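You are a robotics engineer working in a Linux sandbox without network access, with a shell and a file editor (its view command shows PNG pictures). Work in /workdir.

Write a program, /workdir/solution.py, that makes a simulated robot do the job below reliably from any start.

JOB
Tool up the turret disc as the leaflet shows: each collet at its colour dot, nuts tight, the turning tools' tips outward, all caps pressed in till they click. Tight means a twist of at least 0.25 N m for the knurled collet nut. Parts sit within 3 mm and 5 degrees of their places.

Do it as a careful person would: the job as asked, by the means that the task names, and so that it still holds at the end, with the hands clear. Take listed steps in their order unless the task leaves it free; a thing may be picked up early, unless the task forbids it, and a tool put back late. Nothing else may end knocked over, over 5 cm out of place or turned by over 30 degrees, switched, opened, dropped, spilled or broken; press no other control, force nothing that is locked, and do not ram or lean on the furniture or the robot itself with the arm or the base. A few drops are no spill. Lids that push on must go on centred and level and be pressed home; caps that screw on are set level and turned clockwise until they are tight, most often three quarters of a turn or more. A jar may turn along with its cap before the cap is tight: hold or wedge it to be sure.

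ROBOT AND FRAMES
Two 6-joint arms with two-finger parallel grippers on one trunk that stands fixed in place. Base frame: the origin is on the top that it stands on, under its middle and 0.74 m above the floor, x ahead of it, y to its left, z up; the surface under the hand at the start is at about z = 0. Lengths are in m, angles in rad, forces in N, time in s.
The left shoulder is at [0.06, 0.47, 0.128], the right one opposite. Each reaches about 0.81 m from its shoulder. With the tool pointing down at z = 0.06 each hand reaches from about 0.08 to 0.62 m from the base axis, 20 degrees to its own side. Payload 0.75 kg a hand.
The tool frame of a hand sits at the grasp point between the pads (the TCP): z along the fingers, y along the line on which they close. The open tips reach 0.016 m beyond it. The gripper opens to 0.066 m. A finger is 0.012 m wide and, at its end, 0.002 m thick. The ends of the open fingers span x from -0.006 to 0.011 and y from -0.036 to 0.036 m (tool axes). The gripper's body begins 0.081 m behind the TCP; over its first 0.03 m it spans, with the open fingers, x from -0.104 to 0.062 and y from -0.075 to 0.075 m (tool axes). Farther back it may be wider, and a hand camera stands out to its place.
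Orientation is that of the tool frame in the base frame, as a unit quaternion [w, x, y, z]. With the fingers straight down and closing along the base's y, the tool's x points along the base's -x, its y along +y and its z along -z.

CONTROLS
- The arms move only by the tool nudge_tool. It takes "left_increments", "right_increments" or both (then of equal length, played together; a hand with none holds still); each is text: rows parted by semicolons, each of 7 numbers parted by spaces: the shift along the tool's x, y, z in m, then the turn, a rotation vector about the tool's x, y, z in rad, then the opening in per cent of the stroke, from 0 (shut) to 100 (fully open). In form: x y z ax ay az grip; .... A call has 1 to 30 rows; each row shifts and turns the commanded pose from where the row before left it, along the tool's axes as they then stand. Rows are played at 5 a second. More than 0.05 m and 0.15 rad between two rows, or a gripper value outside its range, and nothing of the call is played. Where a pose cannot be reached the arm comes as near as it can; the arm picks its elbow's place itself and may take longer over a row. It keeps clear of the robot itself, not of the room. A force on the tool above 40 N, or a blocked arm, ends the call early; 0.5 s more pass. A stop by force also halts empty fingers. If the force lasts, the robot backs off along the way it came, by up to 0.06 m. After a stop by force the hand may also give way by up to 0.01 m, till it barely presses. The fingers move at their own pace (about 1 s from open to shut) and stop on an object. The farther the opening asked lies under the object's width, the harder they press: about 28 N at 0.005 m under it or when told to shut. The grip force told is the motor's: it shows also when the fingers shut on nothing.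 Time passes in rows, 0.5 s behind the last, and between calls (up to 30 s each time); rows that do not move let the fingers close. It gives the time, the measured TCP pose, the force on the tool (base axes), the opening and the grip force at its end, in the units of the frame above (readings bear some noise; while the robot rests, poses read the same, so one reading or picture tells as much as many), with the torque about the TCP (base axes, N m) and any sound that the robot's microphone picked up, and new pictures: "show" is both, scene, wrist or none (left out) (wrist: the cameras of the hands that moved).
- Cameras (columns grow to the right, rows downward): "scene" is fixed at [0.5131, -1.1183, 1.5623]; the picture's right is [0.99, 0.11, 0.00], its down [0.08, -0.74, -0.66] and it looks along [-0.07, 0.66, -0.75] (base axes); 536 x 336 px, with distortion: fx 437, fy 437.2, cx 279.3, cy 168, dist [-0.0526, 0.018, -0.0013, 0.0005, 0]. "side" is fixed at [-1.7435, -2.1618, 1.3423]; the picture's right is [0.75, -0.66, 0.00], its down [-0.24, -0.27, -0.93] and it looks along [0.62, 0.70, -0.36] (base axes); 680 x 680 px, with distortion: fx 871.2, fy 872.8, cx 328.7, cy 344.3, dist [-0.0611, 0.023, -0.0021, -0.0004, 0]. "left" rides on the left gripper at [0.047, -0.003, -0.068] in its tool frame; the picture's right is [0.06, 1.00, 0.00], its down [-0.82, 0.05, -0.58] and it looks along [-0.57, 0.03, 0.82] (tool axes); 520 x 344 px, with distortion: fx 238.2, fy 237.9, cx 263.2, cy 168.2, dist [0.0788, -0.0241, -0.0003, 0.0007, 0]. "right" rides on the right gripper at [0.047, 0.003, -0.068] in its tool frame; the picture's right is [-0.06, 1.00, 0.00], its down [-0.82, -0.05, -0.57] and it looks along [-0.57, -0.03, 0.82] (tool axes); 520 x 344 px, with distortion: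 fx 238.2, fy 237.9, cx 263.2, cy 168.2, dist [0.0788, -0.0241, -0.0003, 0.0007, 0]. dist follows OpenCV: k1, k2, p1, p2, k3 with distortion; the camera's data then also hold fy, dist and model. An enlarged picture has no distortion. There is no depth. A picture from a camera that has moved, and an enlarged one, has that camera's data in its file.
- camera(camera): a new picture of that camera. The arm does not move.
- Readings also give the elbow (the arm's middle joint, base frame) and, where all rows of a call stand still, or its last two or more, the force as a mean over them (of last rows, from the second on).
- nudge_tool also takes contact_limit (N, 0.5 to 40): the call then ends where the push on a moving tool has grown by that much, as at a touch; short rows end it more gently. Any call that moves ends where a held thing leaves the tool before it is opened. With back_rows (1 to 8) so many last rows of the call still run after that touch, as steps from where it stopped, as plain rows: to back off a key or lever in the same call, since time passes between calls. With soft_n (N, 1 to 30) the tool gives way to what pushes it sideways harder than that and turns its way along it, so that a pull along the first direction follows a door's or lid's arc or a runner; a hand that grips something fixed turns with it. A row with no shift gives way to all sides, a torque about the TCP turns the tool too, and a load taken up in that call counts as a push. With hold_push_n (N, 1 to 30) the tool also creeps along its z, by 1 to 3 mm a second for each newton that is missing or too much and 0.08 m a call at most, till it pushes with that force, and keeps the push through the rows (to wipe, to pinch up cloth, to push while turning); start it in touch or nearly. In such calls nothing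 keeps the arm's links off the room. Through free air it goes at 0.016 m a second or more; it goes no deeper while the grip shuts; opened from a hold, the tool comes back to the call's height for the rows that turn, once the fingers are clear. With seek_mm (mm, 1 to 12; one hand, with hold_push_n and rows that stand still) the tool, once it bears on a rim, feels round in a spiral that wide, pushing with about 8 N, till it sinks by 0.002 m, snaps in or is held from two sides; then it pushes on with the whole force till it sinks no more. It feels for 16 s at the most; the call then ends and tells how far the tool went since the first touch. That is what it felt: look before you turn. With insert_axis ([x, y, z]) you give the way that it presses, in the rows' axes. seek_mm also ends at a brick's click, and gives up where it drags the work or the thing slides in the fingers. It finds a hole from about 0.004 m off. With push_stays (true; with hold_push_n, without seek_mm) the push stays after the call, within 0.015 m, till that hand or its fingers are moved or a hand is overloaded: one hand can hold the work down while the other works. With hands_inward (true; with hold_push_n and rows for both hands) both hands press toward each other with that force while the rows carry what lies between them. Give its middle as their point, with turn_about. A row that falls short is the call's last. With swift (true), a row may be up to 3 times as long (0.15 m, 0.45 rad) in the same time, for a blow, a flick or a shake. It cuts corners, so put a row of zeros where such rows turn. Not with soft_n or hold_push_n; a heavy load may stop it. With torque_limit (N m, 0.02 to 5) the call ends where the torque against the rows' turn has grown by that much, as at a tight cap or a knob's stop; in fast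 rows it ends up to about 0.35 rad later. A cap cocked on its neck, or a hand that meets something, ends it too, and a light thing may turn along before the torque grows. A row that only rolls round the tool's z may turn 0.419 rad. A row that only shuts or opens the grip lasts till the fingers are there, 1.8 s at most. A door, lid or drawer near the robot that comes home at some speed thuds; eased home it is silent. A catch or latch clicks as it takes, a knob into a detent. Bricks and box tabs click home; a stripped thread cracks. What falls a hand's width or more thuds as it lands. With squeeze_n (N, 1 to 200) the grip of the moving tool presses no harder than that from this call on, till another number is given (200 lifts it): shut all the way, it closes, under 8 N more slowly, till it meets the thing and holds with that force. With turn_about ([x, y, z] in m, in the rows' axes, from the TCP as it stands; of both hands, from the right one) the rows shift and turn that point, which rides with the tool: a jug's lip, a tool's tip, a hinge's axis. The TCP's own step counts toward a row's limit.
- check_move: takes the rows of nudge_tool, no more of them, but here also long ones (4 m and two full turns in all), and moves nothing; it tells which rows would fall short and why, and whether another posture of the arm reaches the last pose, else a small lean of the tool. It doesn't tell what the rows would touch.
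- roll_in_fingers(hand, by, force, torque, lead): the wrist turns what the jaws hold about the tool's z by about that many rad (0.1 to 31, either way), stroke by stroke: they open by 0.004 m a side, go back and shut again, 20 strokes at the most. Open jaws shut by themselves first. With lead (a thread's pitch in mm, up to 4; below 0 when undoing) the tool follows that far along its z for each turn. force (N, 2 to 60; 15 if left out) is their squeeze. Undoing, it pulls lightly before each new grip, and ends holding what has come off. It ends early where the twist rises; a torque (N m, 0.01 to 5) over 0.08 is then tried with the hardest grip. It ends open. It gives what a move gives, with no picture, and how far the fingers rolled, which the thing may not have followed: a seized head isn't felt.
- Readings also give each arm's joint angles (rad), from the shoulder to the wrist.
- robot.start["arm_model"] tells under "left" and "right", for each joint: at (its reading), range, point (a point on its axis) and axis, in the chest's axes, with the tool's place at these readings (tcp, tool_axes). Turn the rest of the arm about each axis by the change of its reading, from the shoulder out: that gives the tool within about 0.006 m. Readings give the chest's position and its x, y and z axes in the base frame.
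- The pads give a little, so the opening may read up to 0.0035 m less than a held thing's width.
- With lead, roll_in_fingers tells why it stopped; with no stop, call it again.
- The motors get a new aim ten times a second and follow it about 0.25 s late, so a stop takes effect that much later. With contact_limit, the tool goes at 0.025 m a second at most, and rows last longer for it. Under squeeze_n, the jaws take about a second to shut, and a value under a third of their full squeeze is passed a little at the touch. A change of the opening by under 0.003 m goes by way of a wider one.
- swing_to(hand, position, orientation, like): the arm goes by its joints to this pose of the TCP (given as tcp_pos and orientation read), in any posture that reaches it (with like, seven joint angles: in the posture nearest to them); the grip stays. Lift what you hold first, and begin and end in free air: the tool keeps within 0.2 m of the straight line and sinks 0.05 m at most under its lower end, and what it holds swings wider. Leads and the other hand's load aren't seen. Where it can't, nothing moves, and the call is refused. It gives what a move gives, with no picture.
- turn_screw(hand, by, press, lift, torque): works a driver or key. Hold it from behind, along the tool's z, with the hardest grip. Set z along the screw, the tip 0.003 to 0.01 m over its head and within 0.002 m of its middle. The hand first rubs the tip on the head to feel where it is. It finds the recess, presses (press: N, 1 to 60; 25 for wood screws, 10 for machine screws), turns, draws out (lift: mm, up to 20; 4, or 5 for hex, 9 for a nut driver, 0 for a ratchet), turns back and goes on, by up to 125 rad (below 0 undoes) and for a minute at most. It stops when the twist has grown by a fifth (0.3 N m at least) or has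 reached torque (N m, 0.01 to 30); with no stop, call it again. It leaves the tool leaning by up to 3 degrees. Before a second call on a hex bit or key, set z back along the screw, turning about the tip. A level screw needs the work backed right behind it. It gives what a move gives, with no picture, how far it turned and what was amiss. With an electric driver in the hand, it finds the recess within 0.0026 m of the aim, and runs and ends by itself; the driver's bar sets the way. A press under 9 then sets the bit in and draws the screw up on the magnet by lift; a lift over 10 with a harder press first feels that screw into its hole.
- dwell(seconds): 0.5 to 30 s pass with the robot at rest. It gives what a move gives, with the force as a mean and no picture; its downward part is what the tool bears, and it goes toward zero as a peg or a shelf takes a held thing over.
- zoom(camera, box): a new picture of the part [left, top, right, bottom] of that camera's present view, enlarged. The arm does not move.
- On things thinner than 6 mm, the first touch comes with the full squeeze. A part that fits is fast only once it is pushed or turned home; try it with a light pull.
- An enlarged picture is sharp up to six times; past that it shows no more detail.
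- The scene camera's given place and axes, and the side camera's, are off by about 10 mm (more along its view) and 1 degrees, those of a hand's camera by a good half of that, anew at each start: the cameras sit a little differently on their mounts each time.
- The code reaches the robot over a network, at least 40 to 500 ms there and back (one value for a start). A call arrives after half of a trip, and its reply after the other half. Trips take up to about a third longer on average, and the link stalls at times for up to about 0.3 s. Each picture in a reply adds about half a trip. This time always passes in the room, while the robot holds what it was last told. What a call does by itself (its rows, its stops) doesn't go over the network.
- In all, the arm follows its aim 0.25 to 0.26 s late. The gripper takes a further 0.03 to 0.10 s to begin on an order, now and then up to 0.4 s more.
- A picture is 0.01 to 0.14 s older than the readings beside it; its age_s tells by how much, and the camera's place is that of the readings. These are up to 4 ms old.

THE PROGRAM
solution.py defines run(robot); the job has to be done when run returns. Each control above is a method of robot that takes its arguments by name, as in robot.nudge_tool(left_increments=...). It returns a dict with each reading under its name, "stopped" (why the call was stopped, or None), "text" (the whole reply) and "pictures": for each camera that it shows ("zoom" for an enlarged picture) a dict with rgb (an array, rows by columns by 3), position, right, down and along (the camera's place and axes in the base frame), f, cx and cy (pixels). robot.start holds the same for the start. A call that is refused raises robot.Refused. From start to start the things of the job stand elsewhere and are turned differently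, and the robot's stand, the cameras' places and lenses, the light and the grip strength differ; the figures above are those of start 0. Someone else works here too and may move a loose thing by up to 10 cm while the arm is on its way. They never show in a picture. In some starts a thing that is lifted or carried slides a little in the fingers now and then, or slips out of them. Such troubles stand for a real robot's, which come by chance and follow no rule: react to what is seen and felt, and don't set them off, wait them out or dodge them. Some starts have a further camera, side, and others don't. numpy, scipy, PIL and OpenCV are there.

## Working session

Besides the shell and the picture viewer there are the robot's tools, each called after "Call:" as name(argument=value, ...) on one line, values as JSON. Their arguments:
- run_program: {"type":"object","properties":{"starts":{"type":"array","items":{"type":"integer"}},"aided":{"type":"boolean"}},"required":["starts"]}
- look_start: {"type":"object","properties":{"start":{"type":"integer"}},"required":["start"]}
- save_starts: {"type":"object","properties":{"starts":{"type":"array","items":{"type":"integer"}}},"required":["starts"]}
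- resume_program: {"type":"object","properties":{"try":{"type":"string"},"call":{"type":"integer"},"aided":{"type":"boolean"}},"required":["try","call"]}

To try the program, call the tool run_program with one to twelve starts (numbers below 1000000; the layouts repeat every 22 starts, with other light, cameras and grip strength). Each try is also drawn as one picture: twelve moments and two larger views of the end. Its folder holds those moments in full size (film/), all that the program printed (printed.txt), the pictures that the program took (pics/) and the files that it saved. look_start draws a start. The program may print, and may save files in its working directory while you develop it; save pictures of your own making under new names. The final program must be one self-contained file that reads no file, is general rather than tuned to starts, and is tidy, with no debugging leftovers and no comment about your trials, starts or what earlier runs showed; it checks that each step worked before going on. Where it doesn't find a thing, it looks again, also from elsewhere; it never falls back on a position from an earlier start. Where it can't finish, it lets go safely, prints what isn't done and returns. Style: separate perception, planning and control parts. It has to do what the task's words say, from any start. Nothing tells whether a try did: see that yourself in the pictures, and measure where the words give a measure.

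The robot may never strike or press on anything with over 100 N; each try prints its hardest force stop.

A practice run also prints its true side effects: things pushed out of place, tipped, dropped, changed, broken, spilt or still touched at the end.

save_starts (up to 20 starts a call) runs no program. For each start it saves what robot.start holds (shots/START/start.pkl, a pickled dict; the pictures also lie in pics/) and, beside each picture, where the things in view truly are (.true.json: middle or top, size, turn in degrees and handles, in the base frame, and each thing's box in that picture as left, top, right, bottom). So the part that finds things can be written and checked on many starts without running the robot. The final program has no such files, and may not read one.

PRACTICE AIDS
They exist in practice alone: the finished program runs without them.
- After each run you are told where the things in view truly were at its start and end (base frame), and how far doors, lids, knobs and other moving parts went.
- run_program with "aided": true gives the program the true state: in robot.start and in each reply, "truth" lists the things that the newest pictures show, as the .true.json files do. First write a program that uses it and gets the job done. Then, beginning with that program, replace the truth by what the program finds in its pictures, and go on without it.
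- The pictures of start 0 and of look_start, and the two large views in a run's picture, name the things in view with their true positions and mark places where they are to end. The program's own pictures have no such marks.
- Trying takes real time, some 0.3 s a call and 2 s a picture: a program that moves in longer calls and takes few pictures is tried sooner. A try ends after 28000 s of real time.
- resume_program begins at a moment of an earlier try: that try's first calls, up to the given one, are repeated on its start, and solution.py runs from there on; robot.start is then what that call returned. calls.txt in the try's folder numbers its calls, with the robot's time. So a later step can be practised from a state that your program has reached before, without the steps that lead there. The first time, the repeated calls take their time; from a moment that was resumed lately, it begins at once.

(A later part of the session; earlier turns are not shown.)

```bash
cd /workdir; cat src/f_calibration.py src/g_world.py src/h_search.py src/i_survey.py
```

```text
# =============================================================================
# Perception: calibration of the arms and their cameras
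# =============================================================================

class Calibration:
    """Finds both arms' errors together with the places of the level things that they saw."""

    VIEW_NOISE = np.array([0.3 * MM] * 3 + [0.1 * DEG] * 3)

    def __init__(self, chains):
        self.chains = chains
        self.sightings = []

    def add(self, view, thing, fit):
        """Note where a thing was seen from a hand's camera; thing is None for its own fingers."""
        back = inverse(fit.frame) @ view.frame
        carry = adjoint(back)
        cover = np.linalg.inv(fit.information + 1e-3 * np.eye(6)) + carry @ np.diag(self.VIEW_NOISE ** 2) @ carry.T
        self.sightings.append((view, thing, back, np.linalg.cholesky(np.linalg.inv(cover)).T))

    def solve(self):
        things = [thing for thing in dict.fromkeys(sighting[1] for sighting in self.sightings) if thing]
        size = len(Chain.ERROR_SPREAD)
        arm_slots = {chain: np.arange(size) + size * i for i, chain in enumerate(self.chains)}
        thing_slots = {thing: np.arange(4) + 2 * size + 4 * i for i, thing in enumerate(things)}
        values = np.concatenate([chain.errors for chain in self.chains]
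                                + [[*thing.frame[:3, 3], heading(thing.frame)] for thing in things])
        means, spreads = values.copy(), np.ones(len(values))
        for slots in arm_slots.values():
            means[slots], spreads[slots] = 0, Chain.ERROR_SPREAD
        for thing, slots in thing_slots.items():
            means[slots[2]], spreads[slots[2]] = thing.kind.level, 0.5 * MM
        for patience in (1e4, 100, 30):
            normal, pull = np.diag(1 / spreads ** 2), (values - means) / spreads ** 2
            for sighting in self.sightings:
                slots = np.concatenate([arm_slots[sighting[0].chain], thing_slots.get(sighting[1], [])]).astype(int)
                miss = self.misfit(sighting, values[slots])
                slopes = np.array([self.misfit(sighting, values[slots] + step) - miss
                                   for step in np.eye(len(slots)) * 1e-6]) / 1e-6
                trust = 1 / (1 + miss @ miss / patience)
                normal[np.ix_(slots, slots)] += trust * slopes @ slopes.T
                pull[slots] += trust * slopes @ miss
            values = values - np.linalg.solve(normal, pull)
        for chain, slots in arm_slots.items():
            chain.errors = values[slots]
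        for thing, slots in thing_slots.items():
            thing.frame = pose(values[slots[:3]], rot(UP * values[slots[3]]))

    @staticmethod
    def misfit(sighting, values):
        view, thing, back, root = sighting
        if thing is None:
            return root @ untwist(back @ inverse(view.chain.true_mount(values)))
        camera = view.chain.true_camera(view.read_frame, view.joints, values[:-4])
        return root @ untwist(back @ inverse(camera) @ pose(values[-4:-1], rot(UP * values[-1])))
# =============================================================================
# Perception: what is where
# =============================================================================

class Thing:
    def __init__(self, kind, frame):
        self.kind = kind
        self.shape = kind.shape
        self.frame = frame
        self.seat = None      # the thing in whose socket it stands
        self.fitted = False   # whether it is in its place on the disc

    @property
    def middle(self):
        return apply(self.frame, self.shape.middle)


class World:
    CELL = 5 * MM

    def __init__(self, chains):
        self.things = [Thing(MAST, np.eye(4))] + [Thing(ARM_BASE, shift(*chain.shoulder[:2])) for chain in chains]
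        self.grid = np.stack(np.meshgrid(np.arange(-0.2, 0.9, self.CELL), np.arange(-0.8, 0.95, self.CELL), [0.0],
                                         indexing="ij"), axis=-1)[:, :, 0]
        self.on_table = (self.grid[..., 0] > -0.06) & (np.abs(self.grid[..., 1] - 0.1) < 0.7)

    def add(self, kind, frame):
        self.things.append(Thing(kind, frame))
        return self.things[-1]

    def all_of(self, kind):
        return [thing for thing in self.things if thing.kind is kind]

    def bodies(self, *apart_from):
        """(shape, pose) of the things, the large ones first."""
        things = sorted(self.things, key=lambda thing: -thing.shape.radius)
        return [(thing.shape, thing.frame) for thing in things if thing not in apart_from]

    def has_room(self, shape, frame):
        """Whether a shape could be at this pose without lying inside a known thing."""
        core = apply(frame, shape.middle + 0.75 * (np.vstack([shape.corners, shape.middle]) - shape.middle))
        return all(other.distance_to(apply(inverse(place), core)).min() > -2 * MM for other, place in self.bodies())

    def ground(self, points):
        """The height of the level surface that a thing would rest on at each point."""
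        heights = np.zeros(points.shape[:-1])
        for thing in self.things:
            if thing.kind in (DISC, PLATE, RACK, ARM_BASE):
                local = apply(inverse(thing.frame), points)[..., :2]
                for solid in thing.shape.solids:
                    walls = np.abs(solid.normals[:, 2]) < 0.5
                    inside = (local @ solid.normals[walls, :2].T < solid.offsets[walls]).all(axis=-1)
                    heights = np.where(inside, np.maximum(heights, solid.corners[:, 2].max() + thing.frame[2, 3]), heights)
        return heights

    def mosaic(self, views, maps, points):
        """The mean of the views' maps at the points, nearer views counting more; NaN marks no evidence."""
        total, weights = np.zeros(points.shape[:2]), np.full(points.shape[:2], 1.0)
        for view, values in zip(views, maps):
            spots = apply(inverse(view.frame), points)
            values = np.where(view.blocked, np.nan, values).astype(np.float32)
            seen = cv2.remap(values, view.project(spots).astype(np.float32), None, cv2.INTER_NEAREST, borderValue=np.nan)
            weight = (np.isfinite(seen) & (spots[..., 2] > 0.03)) * (0.6 / np.linalg.norm(spots, axis=-1)) ** 4
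            total += weight * np.nan_to_num(seen)
            weights += weight
        return total / weights

    def find_table(self, views):
        teal = self.mosaic(views, [view.colours["table"] for view in views], self.grid) > 0.4
        teal = cv2.morphologyEx(teal.astype(np.uint8), cv2.MORPH_OPEN, np.ones((7, 7)))
        self.on_table = cv2.fillConvexPoly(teal.copy(), cv2.convexHull(cv2.findNonZero(teal)), 1) > 0
LOOKALIKES = {"steel": ("grey", "white", "steel"), "white": ("grey", "white"), "yellow": ("yellow", "gold"),
              "gold": ("yellow", "gold")}
REFLECTIONS = {"steel": ("table", "black"), "black": ("grey",)}


def find_disc_in(view):
    """The disc's pose from its three colour dots and its edges, or None."""
    level = (DISC_LEVEL + HUB_HEIGHT) * MM
    spots = []
    for colour in COLLET_STATIONS:
        _, _, stats, centres = cv2.connectedComponentsWithStats(view.colours[colour].astype(np.uint8))
        centres = centres[(stats[:, 4] > 12) & (stats[:, 4] < 2500)]
        spots.append(view.on_level(centres, level)[:, :2] @ (1, 1j) if len(centres) else [])
    pattern = np.array([dot(colour)[:2, 3] @ (1, 1j) for colour in COLLET_STATIONS])
    offsets, eye, fits = pattern - pattern.mean(), view.frame[:3, 3], []
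    for triple in map(np.array, itertools.product(*spots)):
        factor = np.vdot(offsets, triple - triple.mean()) / np.vdot(offsets, offsets)
        if abs(abs(factor) - 1) < 0.25 and np.abs(factor * offsets - triple + triple.mean()).max() < 8 * MM:
            centre = triple.mean() - factor * pattern.mean()
            place = eye + ((centre.real, centre.imag, level) - eye) / abs(factor) - UP * HUB_HEIGHT * MM
            fits.append(fit_pose(DISC.shape, pose(place, rot(UP * np.angle(factor))), [view],
                                 np.array([12, 8, 6, 4, 2]) * MM, [0.02] * 3 + [0.05] * 3))
    return max((fit for fit in fits if fit.support > 0.42), key=lambda fit: fit.support, default=None)


class Search:
    """Finds things in a set of placed views, by their colours first and then by their edges."""

    PLAIN = 0.46

    def __init__(self, world, views):
        self.world = world
        self.views = views

    def unexplained(self, view, colour, bodies):
        """Pixels of the colour that no known thing accounts for; NaN where one would look the same."""
        expected = cv2.dilate(view.paint(bodies), np.ones((3, 3)))
        alike = np.isin(expected, [COLOURS.index(name) for name in LOOKALIKES.get(colour, (colour,))])
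        if colour == "steel":
            alike |= (expected == COLOURS.index("black")) & ~view.colours["white"]
        glint = 0.5 * (colour == "black") * (view.colours["grey"] & ~view.colours["white"] & (expected == 0))
        return np.where(alike, np.nan, np.maximum(view.colours[colour], glint))

    def seeds(self, kind, most, near=None, within=None):
        """Places on the table and on the fixtures where something of the kind's colour stands out."""
        world = self.world
        ground = world.ground(world.grid)
        points = world.grid + (ground + min(kind.shape.radius * 0.6, 0.035))[..., None] * UP
        bodies = world.bodies()
        heat = world.mosaic(self.views, [self.unexplained(view, kind.colour, bodies) for view in self.views], points)
        heat *= world.on_table & (ground < 0.075)
        if near is not None:
            heat *= np.linalg.norm(points[..., :2] - near[:2], axis=-1) < within
        size = min(kind.shape.radius, 0.12) / world.CELL
        heat = cv2.GaussianBlur(heat, (0, 0), 0.3 * size)
        spots = []
        while len(spots) < most and heat.max() > 0.08:
            row, column = np.unravel_index(heat.argmax(), heat.shape)
            spots.append(world.grid[row, column] + UP * ground[row, column])
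            cv2.circle(heat, (int(column), int(row)), int(max(0.8 * size, 4)), 0, -1)
        return spots

    def best_views(self, spot, radius, count, bodies):
        """The views that show a place best."""
        ring = spot + np.vstack([np.pad(regular(8, radius * 0.7), ((0, 0), (0, 1))), (0, 0, 0)])
        merits = []
        for view in self.views:
            spots = apply(inverse(view.frame), ring)
            clear = view.shows(view.project(spots)) & (spots[:, 2] > 0.03)
            for shape, frame in bodies:
                if clear.any() and shape.radius > 0.1:
                    back = inverse(frame)
                    clear &= ~shape.hides(apply(back, ring), apply(back, view.frame[:3, 3]))
            merits.append(clear.mean() ** 3 * view.focal[0] / np.linalg.norm(spots[-1]))
        return [self.views[i] for i in np.argsort(merits)[::-1][:count] if merits[i] > 0.15 * max(merits)]

    @staticmethod
    def slide(shape, frame, views, reach):
        """The level shift that lays the shape's outline best on the views' edges, and its score."""
        steps = np.linspace(-reach, reach, 17)
        moves = np.stack(np.meshgrid(steps, steps, [0.0]), axis=-1).reshape(-1, 3)
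        middle = apply(frame, shape.middle)
        scores, total = np.zeros(len(moves)), 10.0
        for view in views:
            _, pixels, normals, weights = outline_in(view, shape, inverse(view.frame) @ frame)
            every = len(pixels) // 60 + 1
            offsets = view.pixels(middle + moves) - view.pixels(middle)
            u, v = np.rint(pixels[::every, None] + offsets).astype(int).T
            bins = np.rint(np.arctan2(normals[::every, 1], normals[::every, 0]) * 8 / math.pi).astype(int) % 8
            scores += view.edge_maps[bins, v.clip(0, view.height - 1), u.clip(0, view.width - 1)] @ weights[::every]
            total += weights[::every].sum()
        return scores.max() / total, shift(*moves[scores.argmax()]) @ frame

    @staticmethod
    def colour_agreement(shape, frame, view, strays, bodies):
        """How well the shape's silhouette covers its colours, and no more of them is left beside it."""
        def range_of(body, place):
            return np.linalg.norm(apply(place, body.middle) - view.frame[:3, 3])

        distance = range_of(shape, frame)
        painted = view.paint([(shape, frame)])
        clear = ~view.blocked & (view.paint([b for b in bodies if b[0].radius < 0.1 and range_of(*b) < distance]) == 0)
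        inside = (painted > 0) & clear
        if inside.sum() < 10:
            return 0.0, 0.0
        right = 0.0
        for number in np.unique(painted[inside]):
            name, area = COLOURS[number], inside & (painted == number)
            glints = np.any([view.colours[other][area] for other in REFLECTIONS.get(name, (name,))], axis=0)
            right += np.maximum(view.colours[name][area], 0.6 * glints) @ np.where(np.isnan(strays[area]), 0.5, 1)
        width = 2 * int(0.012 * view.focal[0] / distance) + 1
        beside = (cv2.dilate(painted, np.ones((width, width))) > 0) & (painted == 0) & clear
        return right / (inside.sum() + (strays[beside] == 1).sum()), math.sqrt(inside.sum())

    def judge(self, kind, guesses, views, reaches, spread):
        """Fit each guess to the views; returns the best (score, pose)."""
        bodies = self.world.bodies()
        strays = [self.unexplained(view, kind.colour, bodies) for view in views]
        results = [(0.0, guesses[0])]
        for frame in guesses:
            fit = fit_pose(kind.shape, frame, views, np.array(reaches) * MM, spread, others=bodies)
            if self.world.has_room(kind.shape, fit.frame):
                shares, sizes = np.transpose([self.colour_agreement(kind.shape, fit.frame, view, stray, bodies)
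                                              for view, stray in zip(views, strays)])
                support = fit.support * fit.seen / (fit.seen + 10)
                results.append((math.sqrt(support * (shares @ sizes) / max(sizes.sum(), 1)), fit.frame))
        return max(results, key=lambda result: result[0])

    def identify(self, kind, spot):
        """The best resting pose for a thing of the kind near a spot on the ground: (score, pose)."""
        shape = kind.shape
        views = self.best_views(spot + UP * min(0.6 * shape.radius, 0.04), shape.radius, 4, self.world.bodies())
        if not views:
            return 0.0, shift(*spot)
        large = shape.radius > 0.1
        guesses = []
        for rest in kind.rests:
            slid = [self.slide(shape, shift(*spot) @ turn(UP, angle) @ rest, views[:3], max(0.018, 0.3 * shape.radius))
                    for angle in kind.headings(rest, (6 if large else 15) * DEG)]
            guesses += sorted(slid, key=lambda guess: -guess[0])[:3]
        guesses = [frame for _, frame in sorted(guesses, key=lambda guess: -guess[0])[:6]]
        if large:
            return self.judge(kind, guesses, views, (20, 12, 8, 5, 3), [20 * MM, 20 * MM, 0.3 * MM, 0.05 * DEG, 0.05 * DEG, 10 * DEG])
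        return self.judge(kind, guesses, views, (5, 3, 2, 1.5), [5 * MM, 5 * MM, 1.5 * MM, 3 * DEG, 3 * DEG, 10 * DEG])

    def find(self, kinds, near=None, within=None):
        """Add to the world those of the listed things that are plainly seen.

        Returns them, and the (score, kind, pose) of doubtful sightings of the others.
        """
        wanted, found, tried = list(kinds), [], []
        for _ in range(4):
            for kind in dict.fromkeys(wanted):
                for spot in self.seeds(kind, wanted.count(kind) + 3, near, within):
                    if not any(k is kind and np.linalg.norm(spot - s) < 0.012 for k, s, _, _ in tried):
                        tried.append((kind, spot, *self.identify(kind, spot)))
            before = len(found)
            for kind, _, score, frame in sorted(tried, key=lambda entry: -entry[2]):
                if score > self.PLAIN and kind in wanted and self.world.has_room(kind.shape, frame):
                    found.append(self.world.add(kind, frame))
                    found[-1].score = score
                    wanted.remove(kind)
            if not wanted or len(found) == before:
                break
            tried = [entry for entry in tried
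                     if all(np.linalg.norm(entry[1] - thing.middle) > 0.1 for thing in found[before:])]
        doubtful = [(score, kind, frame) for kind, _, score, frame in tried if kind in wanted and score > 0.25]
        return found, sorted(doubtful, key=lambda entry: -entry[0])
class Survey:
    """Makes sense of the first pictures: calibrates the arms and finds the fixtures."""

    def __init__(self, world, chains):
        self.world, self.chains = world, chains
        self.calibration = Calibration(chains)
        self.disc = None
        self.used = set()

    def learn_camera(self, views):
        """Take a hand camera's colour cast from the table and its seat on the mount from the fingers."""
        chain = views[0].chain
        teal = np.vstack([view.table_colour() for view in views])
        chain.camera_gains = TABLE_COLOUR / np.median(teal, axis=0).astype(np.float32)
        steady = copy.copy(views[0])
        steady.__dict__ = {name: value for name, value in vars(steady).items() if name not in vars(View)}
        steady.rgb = np.median([view.rgb for view in views], axis=0).astype(np.uint8)
        steady.blocked = np.zeros_like(steady.blocked)
        fingers, tool = finger_shape(round(steady.gap / MM, 1)), steady.frame @ inverse(chain.true_mount())
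        fits = [fit_pose(fingers, tool @ shift(x, y, z), [steady], np.array([6, 4, 3, 2, 1, 0.6, 0.6]) * MM,
                         [6 * MM] * 3 + [0.5 * DEG] * 3, prior=tool)
                for x, y, z in np.vstack([np.zeros(3), np.eye(3), -np.eye(3)]) * (6 * MM, 6 * MM, 10 * MM)]
        fit = max(fits, key=lambda fit: fit.support)
        if fit.support > 0.5:
            self.calibration.add(steady, None, fit)
        chain.calibrated = True

    def update(self, views):
        self.calibration.solve()
        for view in views:
            view.relocate()

    def find_disc(self, views):
        """Add the views that show the disc's three dots; returns whether both arms have seen it."""
        self.update(views)
        for view in views:
            fit = None if view in self.used else find_disc_in(view)
            if fit:
                self.disc = self.disc or self.world.add(DISC, fit.frame)
                self.calibration.add(view, self.disc, fit)
                self.used.add(view)
        self.update(views)
        return {view.chain for view in self.used} == set(self.chains)

    def refine(self, views):
        """Add the views that show only a part of the disc."""
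        for view in views:
            if view not in self.used:
                fit = fit_pose(DISC.shape, self.disc.frame, [view], np.array([10, 7, 5, 3, 2]) * MM, [0.01] * 3 + [0.03] * 3)
                if fit.support > 0.45 and fit.seen > 120:
                    self.calibration.add(view, self.disc, fit)
                    self.used.add(view)
        self.update(views)
```

```bash
cd /workdir; cat src/k_clearance.py src/l_grasps.py src/m_lookout.py
```

```text
# =============================================================================
# Planning: clearance and paths
# =============================================================================

ROOMY = 0.03
TRAVEL_HEIGHT = 0.095


class Obstacles:
    """The table and the given (shape, pose) bodies."""

    def __init__(self, bodies, table=True):
        self.table = table
        self.bodies = [(shape, inverse(frame), apply(frame, shape.skin)) for shape, frame in bodies]
        self.centres = np.array([apply(frame, shape.middle) for shape, frame in bodies]).reshape(-1, 3)
        self.radii = np.array([shape.radius for shape, _ in bodies])

    def clearance(self, shape, frame):
        """The smallest gap between a shape and the obstacles, counted up to ROOMY."""
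        corners, back = apply(frame, shape.corners), inverse(frame)
        gap = min(ROOMY, corners[:, 2].min()) if self.table else ROOMY
        bounds = shape.distance_to(apply(back, self.centres)) - self.radii
        for i in np.argsort(bounds):
            if bounds[i] > gap or gap < -ROOMY / 10:
                break
            other, into, skin = self.bodies[i]
            local = apply(back, skin)
            local = local[((local > shape.bounds[0] - gap) & (local < shape.bounds[1] + gap)).all(axis=1)]
            gap = min(gap, other.distance_to(apply(into, corners)).min(), shape.distance_to(local).min(initial=gap))
        return gap

    def clearance_along(self, moving, tools):
        """The smallest gap over some tool poses; moving lists (shape, pose in the tool)."""
        gap = ROOMY
        for tool in tools:
            for shape, frame in moving:
                gap = min(gap, self.clearance(shape, tool @ frame))
            if gap < 0:
                break
        return gap


def line(start, end, step=0.012):
    count = int(np.linalg.norm(end[:3, 3] - start[:3, 3]) / step) + 2
    return [blend(start, end, share) for share in np.linspace(0, 1, count)]


def arc(chain, start, end, step=0.06):
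    """Tool poses on the way that the joints take from one pose to another."""
    a, b = chain.joints_for(start), chain.joints_for(end)
    count = int((np.abs(b - a) * (1, 1, 0.8, 0.5, 0.5, 0.3)).max() / step) + 2
    return [chain.links(q)[2] for q in np.linspace(a, b, count)]


def raised(chain, tool, height):
    """The pose lifted, and drawn in toward the shoulder as far as the arm's length needs."""
    tool = shift(z=height) @ tool
    inward = unit((chain.shoulder - tool[:3, 3]) * (1, 1, 0))
    for _ in range(20):
        if chain.stretch(tool) > 0.97:
            tool = shift(*inward * 0.01) @ tool
    return tool


def plan_path(chain, obstacles, moving, start, end, lowest):
    """Waypoints, joined by joint moves, that lead from start to end with room to spare; or None.

    All but short ways keep the hand and its load above the given height.
    """
    need = np.array([min(0.018, obstacles.clearance_along(moving, [tool])) for tool in (start, end)])
    need -= 0.2 * np.abs(need) + MM

    def is_clear(a, b):
        for tool in arc(chain, a, b)[1:]:
            away = np.array([np.linalg.norm(tool[:3, 3] - place[:3, 3]) for place in (start, end)])
            if obstacles.clearance_along(moving, [tool]) < min(0.018, *(need + 0.1 * away)):
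                return False
        return True

    def above(tool, level):
        rise = level - min(apply(tool @ frame, shape.corners)[:, 2].min() for shape, frame in moving)
        return [raised(chain, tool, rise)] if rise > 0.01 else []

    if np.abs(chain.joints_for(start) - chain.joints_for(end)).max() < 0.2 and is_clear(start, end):
        return [end]
    for level in (lowest, 0.14, 0.19, 0.24, 0.29):
        out, back = above(start, max(level, lowest)), above(end, max(level, lowest))
        between = (start[:3, 3] + end[:3, 3]) / 2
        upright = raised(chain, pose(between * (1, 1, 0), POINTING_DOWN[:3, :3]), level + 0.1)
        for stops in (out + back, out + [upright] + back):
            if all(is_clear(p, q) for p, q in zip([start] + stops, stops + [end])):
                return stops + [end]
    return None
# =============================================================================
# Planning: grasps
# =============================================================================

BACK_OFF = 0.07


class Grasps:
    """Ways to hold a part: the tool's poses in its frame, the widths taken and how poor each hold is."""

    def __init__(self, frames, widths, costs, shape=None):
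        self.frames, self.widths, self.costs = np.array(frames), np.array(widths), np.array(costs)
        self.shape = shape
        self.alone = Obstacles([(shape, np.eye(4))] if shape else [], table=False)
        self.checked = {}

    def is_sound(self, i):
        """Whether the hand keeps clear of the rest of the part."""
        if i not in self.checked:
            self.checked[i] = self.alone.clearance(hand_shape(round(self.widths[i]) + 3), self.frames[i]) > 0.9 * MM
        return self.checked[i]


def pitched(height, azimuth, pitch, bite):
    """The tool, pitched from a part's axis, with its fingertips `bite` beyond a point on that axis."""
    return (shift(z=height) @ turn(UP, azimuth) @ turn(Y_AXIS, pitch) @ POINTING_DOWN
            @ shift(-PAD_X, 0, bite - TIP_Z))


@lru_cache(maxsize=None)
def grasps_of(kind):
    frames, widths, costs = [], [], []
    for band in kind.bands:
        azimuths = np.arange(0, 360 / (kind.symmetry or 360), 360 / (band.sides or 24)) * DEG
        heights = np.linspace(band.bottom + 3, band.top - 1, min(10, int((band.top - band.bottom) / 2.5) + 1))
        for height, bite, pitch in itertools.product(heights, (3.5, 6, 10), np.arange(-130, 131, 10) * DEG):
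            sine, cosine = abs(math.sin(pitch)) + 1e-6, math.cos(pitch)
            ahead, behind = min(bite / (abs(cosine) + 1e-6), 5.5 / sine), min(16, 6.5 / sine)
            below, above = (ahead, behind) if cosine > 0 else (behind, ahead)
            low, high = max(band.bottom, height - below), min(band.top, height + above)
            if high - low < 5:
                continue
            overhang = abs((low + high) / 2 - kind.shape.middle[2] / MM) * sine
            cost = (2.5 * ramp(high - low, 13, 5) + 0.9 * (pitch / (45 * DEG)) ** 2 + 0.3 * (pitch * bite < 0)
                    + sine * ramp(bite, 9, 3) * (0.3 if band.sides else 1.2) + 0.01 * overhang
                    + 1.5 * (kind.symmetry > 0 and not band.sides))
            for azimuth in azimuths:
                frames.append(pitched(height * MM, azimuth, pitch, bite * MM))
                widths.append(band.width)
                costs.append(cost)
    return Grasps(frames, widths, costs, kind.shape)


def spread_for(width):
    """How far, in millimetres, to open the fingers round a part: amply, or just enough."""
    return [min(66, round(width) + more) for more in (16, 8)]


class Options:
    """How well one arm can use each grasp on a part that is, or is to be, at one of the given poses.

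    rise is how far the part travels straight up from there, or down to there.
    """

    def __init__(self, chain, obstacles, grasps, frames, rise):
        self.obstacles, self.grasps, self.frames, self.rise = obstacles, grasps, frames, rise
        self.tools = frames[None] @ grasps.frames[:, None]
        ends = [self.tools, shift(z=rise) @ self.tools, self.tools @ shift(z=-BACK_OFF * 0.7)]
        joints = [chain.joints_for(tools) for tools in ends]
        swings = np.max([np.abs(q - joints[0]).max(axis=-1) for q in joints], axis=0)
        lowest = (self.tools[..., 2, :3] @ hand_shape(40).corners.T).min(axis=-1) + self.tools[..., 2, 3]
        self.rough = np.max([chain.strain(tools) for tools in ends], axis=0) + ramp(swings, 0.45, 0.9)
        self.rough += 0.5 * (1 + self.tools[..., 2, 2])
        self.rough[(lowest < MM) | (swings > 0.9)] = np.inf
        self.bound = self.rough.min(axis=1)
        self.known = {}

    def best(self, i):
        """The (cost, part's pose, opening) of the best way to use grasp i."""
        if i not in self.known:
            result = (np.inf, None, None)
            for k in np.argsort(self.rough[i]) if self.grasps.is_sound(i) else ():
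                if self.rough[i, k] >= result[0]:
                    break
                crowding, opening = self.crowding(self.tools[i, k], self.grasps.widths[i])
                result = min(result, (self.rough[i, k] + crowding, self.frames[k], opening), key=lambda r: r[0])
            self.known[i] = result
        return self.known[i]

    def crowding(self, tool, width):
        """The cost of the hand's nearness to other things, and the opening that makes it least."""
        def gap(opening, tools):
            return self.obstacles.clearance_along([(hand_shape(opening), np.eye(4))], tools)

        least = gap(round(width), [tool])
        if least < 1.2 * MM:
            return np.inf, None
        least = min(least, gap(round(width), line(tool, shift(z=self.rise) @ tool, 0.02)[1:]) + 2 * MM)
        way_in = [tool @ shift(z=-back) for back in (0, 0.012, 0.028, 0.048, BACK_OFF)]
        costs = []
        for narrowness, opening in enumerate(spread_for(width)):
            room = min(least, gap(opening, way_in))
            costs.append((1.5 * ramp(room, 7 * MM, MM) + 0.6 * narrowness if room > 1.2 * MM else np.inf, opening))
            if room >= least:
                break
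        return min(costs)


def best_grasp(grasps, stages, patience=250):
    """The (cost, number) of the grasp that serves all the stages best; the number is None if none does."""
    bounds = grasps.costs + sum(stage.bound for stage in stages)
    best = (np.inf, None)
    for count, i in enumerate(np.argsort(bounds)):
        if bounds[i] >= best[0] - 0.15 * count / 10 or (count > patience and best[1] is not None):
            break
        cost = grasps.costs[i]
        for stage in stages:
            if cost < best[0]:
                cost += stage.best(i)[0]
        best = min(best, (cost, i), key=lambda entry: entry[0])
    return best
# =============================================================================
# Planning: where to look from
# =============================================================================

VANTAGE_HEIGHT = 0.31


def vantage(chain, reach, azimuth=0, pitch=0, roll=0):
    """A tool pose well above everything on the table; the angles are in degrees."""
    return (shift(*chain.shoulder[:2]) @ turn(UP, azimuth * DEG) @ shift(reach, 0, VANTAGE_HEIGHT)
            @ turn(Y_AXIS, -pitch * DEG) @ turn(UP, roll * DEG) @ POINTING_DOWN)


@lru_cache(maxsize=None)
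def vantages(chain):
    grid = itertools.product((0.15, 0.22, 0.3, 0.38, 0.45, 0.52), range(-105, 106, 15), (-20, -5, 10, 25), range(-90, 91, 45))
    tools = np.array([vantage(chain, *values) for values in grid])
    return tools[(chain.strain(tools) < 2) & (np.abs(tools[:, 1, 3]) < 0.72) & (tools[:, 0, 3] > 0.03)]


def ring_round(spot, radius):
    return spot + np.pad(regular(6, radius), ((0, 0), (0, 1)))


class Lookout:
    """Chooses poses from which a hand's camera shows some places, each time from a new side.

    lens is any view of that camera with open fingers. A place is a few points that are to be seen together.
    """

    def __init__(self, lens, places, bodies):
        self.chain, self.places, self.bodies = lens.chain, np.array(places), bodies
        self.obstacles = Obstacles(bodies)
        self.tools = vantages(self.chain)
        self.joints = self.chain.joints_for(self.tools)
        cameras = self.tools @ self.chain.true_mount()
        self.eyes = cameras[:, :3, 3]
        spots = (self.places.reshape(-1, 3) - self.eyes[:, None]) @ cameras[:, :3, :3]
        shown = lens.shows(lens.project(spots).reshape(-1, 2), border=14) & (spots[..., 2].ravel() > 0.1)
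        offsets = self.places.mean(axis=1) - self.eyes[:, None]
        self.rays = unit(offsets)
        self.merits = (shown.reshape(len(self.tools), len(self.places), -1).all(axis=2) * self.rays[..., 2] ** 2
                       * (0.33 / np.linalg.norm(offsets, axis=-1)) ** 2)
        self.wanted = np.ones(len(self.places))
        self.checked = set()

    def check(self, i):
        self.checked.add(i)
        self.merits[i] *= self.obstacles.clearance(hand_shape(66), self.tools[i]) > 0.025
        for shape, frame in self.bodies:
            back = inverse(frame)
            hidden = shape.hides(apply(back, self.places.reshape(-1, 3)), apply(back, self.eyes[i]))
            self.merits[i] *= 1 - hidden.reshape(len(self.places), -1).mean(axis=1)

    def next(self, tool):
        """The best pose to look from next, or None."""
        travel = 1 + 0.15 * np.abs(self.joints - self.chain.joints_for(tool)).max(axis=1)
        while True:
            gains = self.merits @ self.wanted / travel
            best = gains.argmax()
            if gains[best] < 0.01:
                return None
            if best in self.checked:
                break
            self.check(best)
        self.seen = self.merits[best].copy()
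        self.wanted *= np.exp(-2.5 * self.seen)
        self.merits *= 1 - (self.seen > 0) * np.exp(-np.square(self.rays - self.rays[best]).sum(axis=-1) / 0.12)
        return self.tools[best]
```

```bash
cd /workdir; cat src/p_arm.py src/q_scout.py; cat tmp/devlog.py tmp/res.py
```

```text
# =============================================================================
# Control: one arm
# =============================================================================

class Trouble(Exception):
    """A step did not go as it should."""


class Link:
    """The robot, and its latest reply."""

    def __init__(self, robot):
        self.robot = robot
        self.reply = robot.start

    def call(self, control, **arguments):
        reply = getattr(self.robot, control)(**arguments)
        self.reply = {**self.reply, **reply}
        return reply


class Arm:
    # How far each joint trails its command before friction lets it move.
    PLAY = np.array([2.5, 12, 7, 5, 8, 7]) * 1e-3
    KICK = 0.35
    STROKE = 66.0

    def __init__(self, link, side):
        self.link, self.side = link, side
        self.chain = Chain(link.reply, side)
        self.lead = np.zeros(6)
        self.opening = self.STROKE
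        self.lens = HandView(link.reply["pictures"][side], self.chain, link.reply)
        self.held = None    # the thing in the fingers
        self.grip = None    # its pose in the tool's frame

    @property
    def reading(self):
        return self.chain.read_tool(self.link.reply)

    @property
    def tool(self):
        """Where the tool truly is."""
        return self.chain.true_tool(self.reading, self.chain.joints_for(self.reading))

    @property
    def gap(self):
        return self.link.reply[self.side + "_finger_gap"] / MM

    @property
    def force(self):
        return np.array(self.link.reply[self.side + "_wrist_force"])

    def moving_bodies(self):
        hand = (hand_shape(round(self.gap)), np.eye(4))
        return [hand, (self.held.shape, self.grip)] if self.held else [hand]

    def send(self, steps, **options):
        """Play steps of the tool, each along its own axes; returns the last reply."""
        opening = min(100.0, 100 * self.opening / self.STROKE)
        rows = [" ".join(f"{value:.6f}" for value in (*step, opening)) for step in steps]
        for first in range(0, len(rows), 30):
            last = first + 30 >= len(rows)
            arguments = {**options, "show": options.get("show", "none") if last else "none"}
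            reply = self.link.call("nudge_tool", **{self.side + "_increments": ";".join(rows[first:first + 30])}, **arguments)
            if reply["stopped"]:
                break
        if self.held:
            self.held.frame = self.tool @ self.grip
        return reply

    def rest(self, rows=1, **options):
        return self.send([np.zeros(6)] * rows, **options)

    def set_opening(self, opening, **options):
        self.opening = opening
        return self.rest(**options)

    def move(self, waypoints, straight=False, speed=0.2, **options):
        """Go through true tool poses, by straight lines or by the joints, allowing for the joints' play."""
        chain = self.chain
        start = chain.joints_for(self.reading)
        before, joints, steps = start, start + self.lead, []
        first = joints
        for waypoint in waypoints:
            goal = chain.joints_for(chain.reading_for(waypoint))
            way = np.sign(goal - before) * (np.abs(goal - before) > 0.12 * self.PLAY)
            lead = joints - before
            lead = np.where(way != 0, way * np.maximum(way * lead, self.KICK * self.PLAY), lead)
            steps += self.steps_between(joints, goal + lead, straight, speed)
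            if waypoint is not waypoints[-1]:
                steps.append(np.zeros(6))
            before, joints = goal, goal + lead
        reply = self.send(steps, **options)
        moved = chain.joints_for(self.reading) - start
        self.lead = np.zeros(6) if reply["stopped"] else np.clip(self.lead + joints - first - moved, -self.PLAY, self.PLAY)
        return reply

    def steps_between(self, a, b, straight, speed):
        start, end = self.chain.links(a)[2], self.chain.links(b)[2]
        count = max(1, math.ceil(np.abs(b - a).max() / 0.16), math.ceil(np.linalg.norm((end - start)[:3, 3]) / speed * 5))
        while True:
            times = np.linspace(0, 1, count + 1)
            shares = times - 0.6 * np.sin(2 * math.pi * times) / (2 * math.pi)
            poses = [blend(start, end, share) if straight else self.chain.links(a + (b - a) * share)[2] for share in shares]
            steps = [untwist(inverse(p) @ q) for p, q in zip(poses, poses[1:])]
            if all(np.linalg.norm(step[:3]) < min(0.048, 0.3 * speed) and np.linalg.norm(step[3:]) < 0.145 for step in steps):
                return steps
            count += 1 + count // 10

    def settle(self, target, point=(0, 0, 0), across=0.5 * MM, along=1.0 * MM, tries=7):
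        """Correct the tool's pose until a point that rides with it is in place; returns its remaining error."""
        for attempt in range(tries + 1):
            tool = self.tool
            error = apply(target, point) - apply(tool, point)
            askew = np.linalg.norm(rotvec(target[:3, :3].T @ tool[:3, :3])) > 0.8 * DEG
            ease = 1 + 0.15 * attempt
            if attempt == tries or (math.hypot(*error[:2]) < across * ease and abs(error[2]) < along * ease and not askew):
                return error
            self.move([target if askew else shift(*error) @ tool], straight=True, speed=0.05)

    def view(self):
        reply = self.link.call("camera", camera=self.side)
        return HandView(reply["pictures"][self.side], self.chain, self.link.reply)

    def zoom(self, points, most=6.0):
        """An enlarged view that holds the points."""
        pixels = self.lens.project(apply(inverse(self.tool @ self.chain.true_mount()), points))
        reply = self.link.call("zoom", camera=self.side, box=self.lens.box_round(pixels, most))
        return HandView(reply["pictures"]["zoom"], self.chain, self.link.reply)


class Crew:
    """Both arms, moving among the things of the world and keeping out of each other's way."""

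    def __init__(self, robot):
        self.link = Link(robot)
        self.arms = [Arm(self.link, side) for side in ("left", "right")]
        self.world = World([arm.chain for arm in self.arms])
        self.lowest = VANTAGE_HEIGHT - 0.035   # travel stays this high till the table's things are known

    def other(self, arm):
        return self.arms[1 - self.arms.index(arm)]

    def nearest(self, spot):
        return sorted(self.arms, key=lambda arm: np.linalg.norm(arm.chain.shoulder - spot))

    def obstacles(self, *apart_from):
        return Obstacles(self.world.bodies(*apart_from, *(arm.held for arm in self.arms)))

    def travel(self, arm, goal):
        """Move an arm to a pose, round the things and the other hand."""
        other = self.other(arm)
        bodies = self.world.bodies(arm.held) + [(hand_shape(round(other.gap)), other.tool)]
        path = plan_path(arm.chain, Obstacles(bodies), arm.moving_bodies(), arm.tool, goal, self.lowest)
        if path is None:
            raise Trouble(f"the {arm.side} arm has no clear way")
        reply = arm.move(path)
        if reply["stopped"]:
            raise Trouble(f"the {arm.side} arm was stopped on its way: {reply['stopped']}")

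    def park(self, arm):
        if np.linalg.norm(arm.tool[:3, 3] - vantage(arm.chain, 0.2)[:3, 3]) > 0.03:
            self.travel(arm, vantage(arm.chain, 0.2))

    def go(self, arm, goal):
        """Move an arm to a pose, with the other one out of the way."""
        other = self.other(arm)
        if (other.tool[1, 3] - goal[1, 3]) * np.sign(other.chain.shoulder[1]) < 0.4 or abs(other.tool[1, 3]) < 0.3:
            self.park(other)
        self.travel(arm, goal)
# =============================================================================
# Control: looking about
# =============================================================================

class Scout:
    """Takes the hands' cameras round the table and keeps the world up to date."""

    def __init__(self, crew):
        self.crew, self.world = crew, crew.world
        self.disc = None

    def tour(self, arm, places, stops, *apart_from):
        """Bring an arm to one good viewpoint after another; yields its lookout at each."""
        if arm.opening < arm.STROKE:
            arm.set_opening(arm.STROKE)
        lookout = Lookout(arm.lens, places, self.world.bodies(*apart_from))
        for _ in range(stops):
            tool = lookout.next(arm.tool)
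            if tool is None:
                return
            self.crew.go(arm, tool)
            yield lookout

    def share(self, spots):
        """For each empty hand, the spots that lie nearer to it than to another."""
        arms = [arm for arm in self.crew.arms if not arm.held]
        nearest = np.argmin([np.linalg.norm(spots - arm.chain.shoulder, axis=1) for arm in arms], axis=0)
        return [(arm, nearest == i) for i, arm in enumerate(arms) if (nearest == i).any()]

    def sweep(self, stops, near=None, within=None):
        """Wide views that cover the table as far as the arms reach, or a part of it."""
        spots = self.world.grid[::8, ::8][self.world.on_table[::8, ::8]]
        spots = spots[np.linalg.norm(spots - near * (1, 1, 0), axis=1) < within] if near is not None else spots
        spots = spots + UP * (self.world.ground(spots) + 0.02)[:, None]
        views = []
        for arm, mine in self.share(spots):
            mine &= np.linalg.norm(spots - arm.chain.shoulder, axis=1) < 0.66
            if mine.any():
                for lookout in self.tour(arm, spots[mine, None], stops):
                    views.append(arm.view())
                    if lookout.wanted.max() < 0.15:
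                        break
        return views

    def close_ups(self, spots, radius=0.045, *apart_from):
        """Enlarged views of each spot, from two sides at least."""
        spots, views = np.array(spots), []
        for arm, mine in self.share(spots):
            places = np.array([ring_round(spot, radius) for spot in spots[mine]])
            counts = np.zeros(len(places))
            for lookout in self.tour(arm, places, 2 + len(places), *apart_from):
                due = (lookout.seen > 0.2 * lookout.seen.max()) & (counts < 2)
                while due.any():
                    views.append(arm.zoom(places[np.argmax(due * lookout.seen)], 3.5))
                    shown = views[-1].shows(views[-1].pixels(places.reshape(-1, 3))).reshape(len(places), -1).all(axis=1)
                    shown[np.argmax(due * lookout.seen)] = True
                    counts += shown & due
                    due &= ~shown
                lookout.wanted = (counts < 2) / (1 + 0.5 * counts)
        return views

    def calibrate(self):
        """Sweep the table, and learn the arms' errors from the disc; returns the views."""
        survey = Survey(self.world, [arm.chain for arm in self.crew.arms])
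        for arm in self.crew.arms:
            arm.move([shift(z=VANTAGE_HEIGHT - arm.tool[2, 3]) @ arm.tool], straight=True)
        views = self.sweep(12)
        for arm in self.crew.arms:
            survey.learn_camera([view for view in views if view.chain is arm.chain])
        survey.find_disc(views)
        if survey.disc is None:
            views += self.sweep(20)
            survey.find_disc(views)
        if survey.disc is None:
            raise Trouble("the disc was not found")
        for arm in self.crew.arms:
            arm.lens.relocate()
            views += [arm.view() for _ in self.tour(arm, [ring_round(survey.disc.frame[:3, 3] + UP * 0.02, 0.06)], 6)]
        if not survey.find_disc(views):
            raise Trouble("the disc was not seen by both hands")
        survey.refine(views)
        self.disc = survey.disc
        return views

    def survey(self):
        """Find everything that the job needs, and what stands in its way."""
        views = self.calibrate()
        self.world.find_table(views)
        for kind in (LEAFLET, PLATE, RACK):
            if not Search(self.world, views).find([kind])[0]:
                views += self.sweep(6)
                Search(self.world, views).find([kind])
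        self.crew.lowest = TRAVEL_HEIGHT
        missing = self.find(LOOSE_PARTS, views)
        for _ in range(3):
            missing = missing and self.find(missing, self.sweep(14))
        return missing

    def find(self, kinds, views, near=None, within=None):
        """Search wide views for things, and enter those that close-ups bear out; returns the other kinds."""
        missing = list(kinds)
        sighted, doubtful = Search(self.world, views).find(kinds, near, within)
        spots = [thing.middle for thing in sighted]
        for _, kind, frame in doubtful:
            spot = apply(frame, kind.shape.middle)
            if len(spots) < len(kinds) + 1 and all(np.linalg.norm(spot - other) > 0.03 for other in spots):
                spots.append(spot)
        close = self.close_ups(spots, 0.045, *sighted) if spots else []
        self.world.things = [thing for thing in self.world.things if thing not in sighted]
        for thing in Search(self.world, close).find(kinds, near, within)[0] if close else ():
            missing.remove(thing.kind)
        return missing
import pickle, time, traceback, base64, zlib, os
np.set_printoptions(precision=1, suppress=True, linewidth=200)
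LOG=[]; CALLS=[0]; STATES={}; START={}
KINDS={k.name:k for k in [DISC,PLATE,RACK,LEAFLET,MAST,ARM_BASE,*LOOSE_PARTS,*RACK_SLOTS]}
_call=Link.call
def _logged(self, control, **a):
    r=_call(self, control, **a); CALLS[0]+=1
    LOG.append((CALLS[0],control,a,{k:v for k,v in r.items() if k!='pictures'},{k:{n:x for n,x in p.items() if n!='rgb'} for k,p in r.get('pictures',{}).items()}))
    return r
Link.call=_logged
FITS=[]
def checkpoint(crew,tag=''):
    th=crew.world.things
    STATES[CALLS[0]]=dict(tag=tag,things=[(t.kind.name,{k:(th.index(v) if isinstance(v,Thing) else v) for k,v in vars(t).items() if k not in('kind','shape')}) for t in th],on_table=crew.world.on_table.copy(),
       arms=[dict(errors=a.chain.errors.copy(),gains=a.chain.camera_gains,lead=a.lead.copy(),opening=a.opening,held=th.index(a.held) if a.held else None,grip=a.grip) for a in crew.arms],reply={k:v for k,v in crew.link.reply.items() if k!='pictures'})
def savelog(name='log.pkl'): pickle.dump(dict(start=START,log=LOG,states=STATES,fits=FITS),open(name,'wb'))
class _Start:
    def __init__(s,start): s.start=start
def make_crew(robot):
    if 'RESUME' not in globals():
        START.update(robot.start); START['pictures']={k:dict(p,rgb=np.zeros_like(p['rgb'])) for k,p in robot.start['pictures'].items() if k in('left','right')}
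        return Crew(robot),False
    start,n,S=pickle.loads(zlib.decompress(base64.b64decode(RESUME))); START.update(start); CALLS[0]=n
    crew=Crew(_Start(start)); crew.link.robot=robot; crew.link.reply={**start,**S['reply'],**robot.start}; crew.lowest=TRAVEL_HEIGHT
    crew.world.things=th=[Thing(KINDS[n],d['frame']) for n,d in S['things']]; crew.world.on_table=S['on_table']
    for t,(n,d) in zip(th,S['things']):
        vars(t).update(d); t.seat=None if d['seat'] is None else th[d['seat']]
    for a,d in zip(crew.arms,S['arms']):
        a.chain.errors=d['errors']; a.chain.camera_gains=d['gains']; a.chain.calibrated=True; a.lens.relocate(); a.lead=d['lead']; a.opening=d['opening']; a.grip=d['grip']; a.held=None if d['held'] is None else th[d['held']]
    return crew,True
def note(view,things,tag):
    im=view.rgb[:,:,::-1].copy()
    for k,(shape,F) in enumerate(things):
        _,px,_,_=outline_in(view,shape,inverse(view.frame)@F)
        for u,v in px: cv2.circle(im,(int(round(u)),int(round(v))),0,[(0,0,255),(0,255,255),(255,0,255)][k%3],-1)
    cv2.imwrite('n%04d_%s.png'%(CALLS[0],tag),im)
def said(r): return ' / '.join(l for l in r['text'].split('\n') if not l.startswith(('left_','right_','chest','t:','left joints','right joints')))
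# usage: res.py rundir [call]  -> lists checkpoints, or writes tmp/resume.py
import sys,pickle,zlib,base64
D=pickle.load(open('/workdir/runs/%s/log.pkl'%sys.argv[1],'rb'))
if len(sys.argv)<3: print([(n,s['tag']) for n,s in D['states'].items()]); sys.exit()
n=int(sys.argv[2]); open('/workdir/tmp/resume.py','w').write('RESUME=%r\n'%base64.b64encode(zlib.compress(pickle.dumps((D['start'],n,D['states'][n])))).decode())
```

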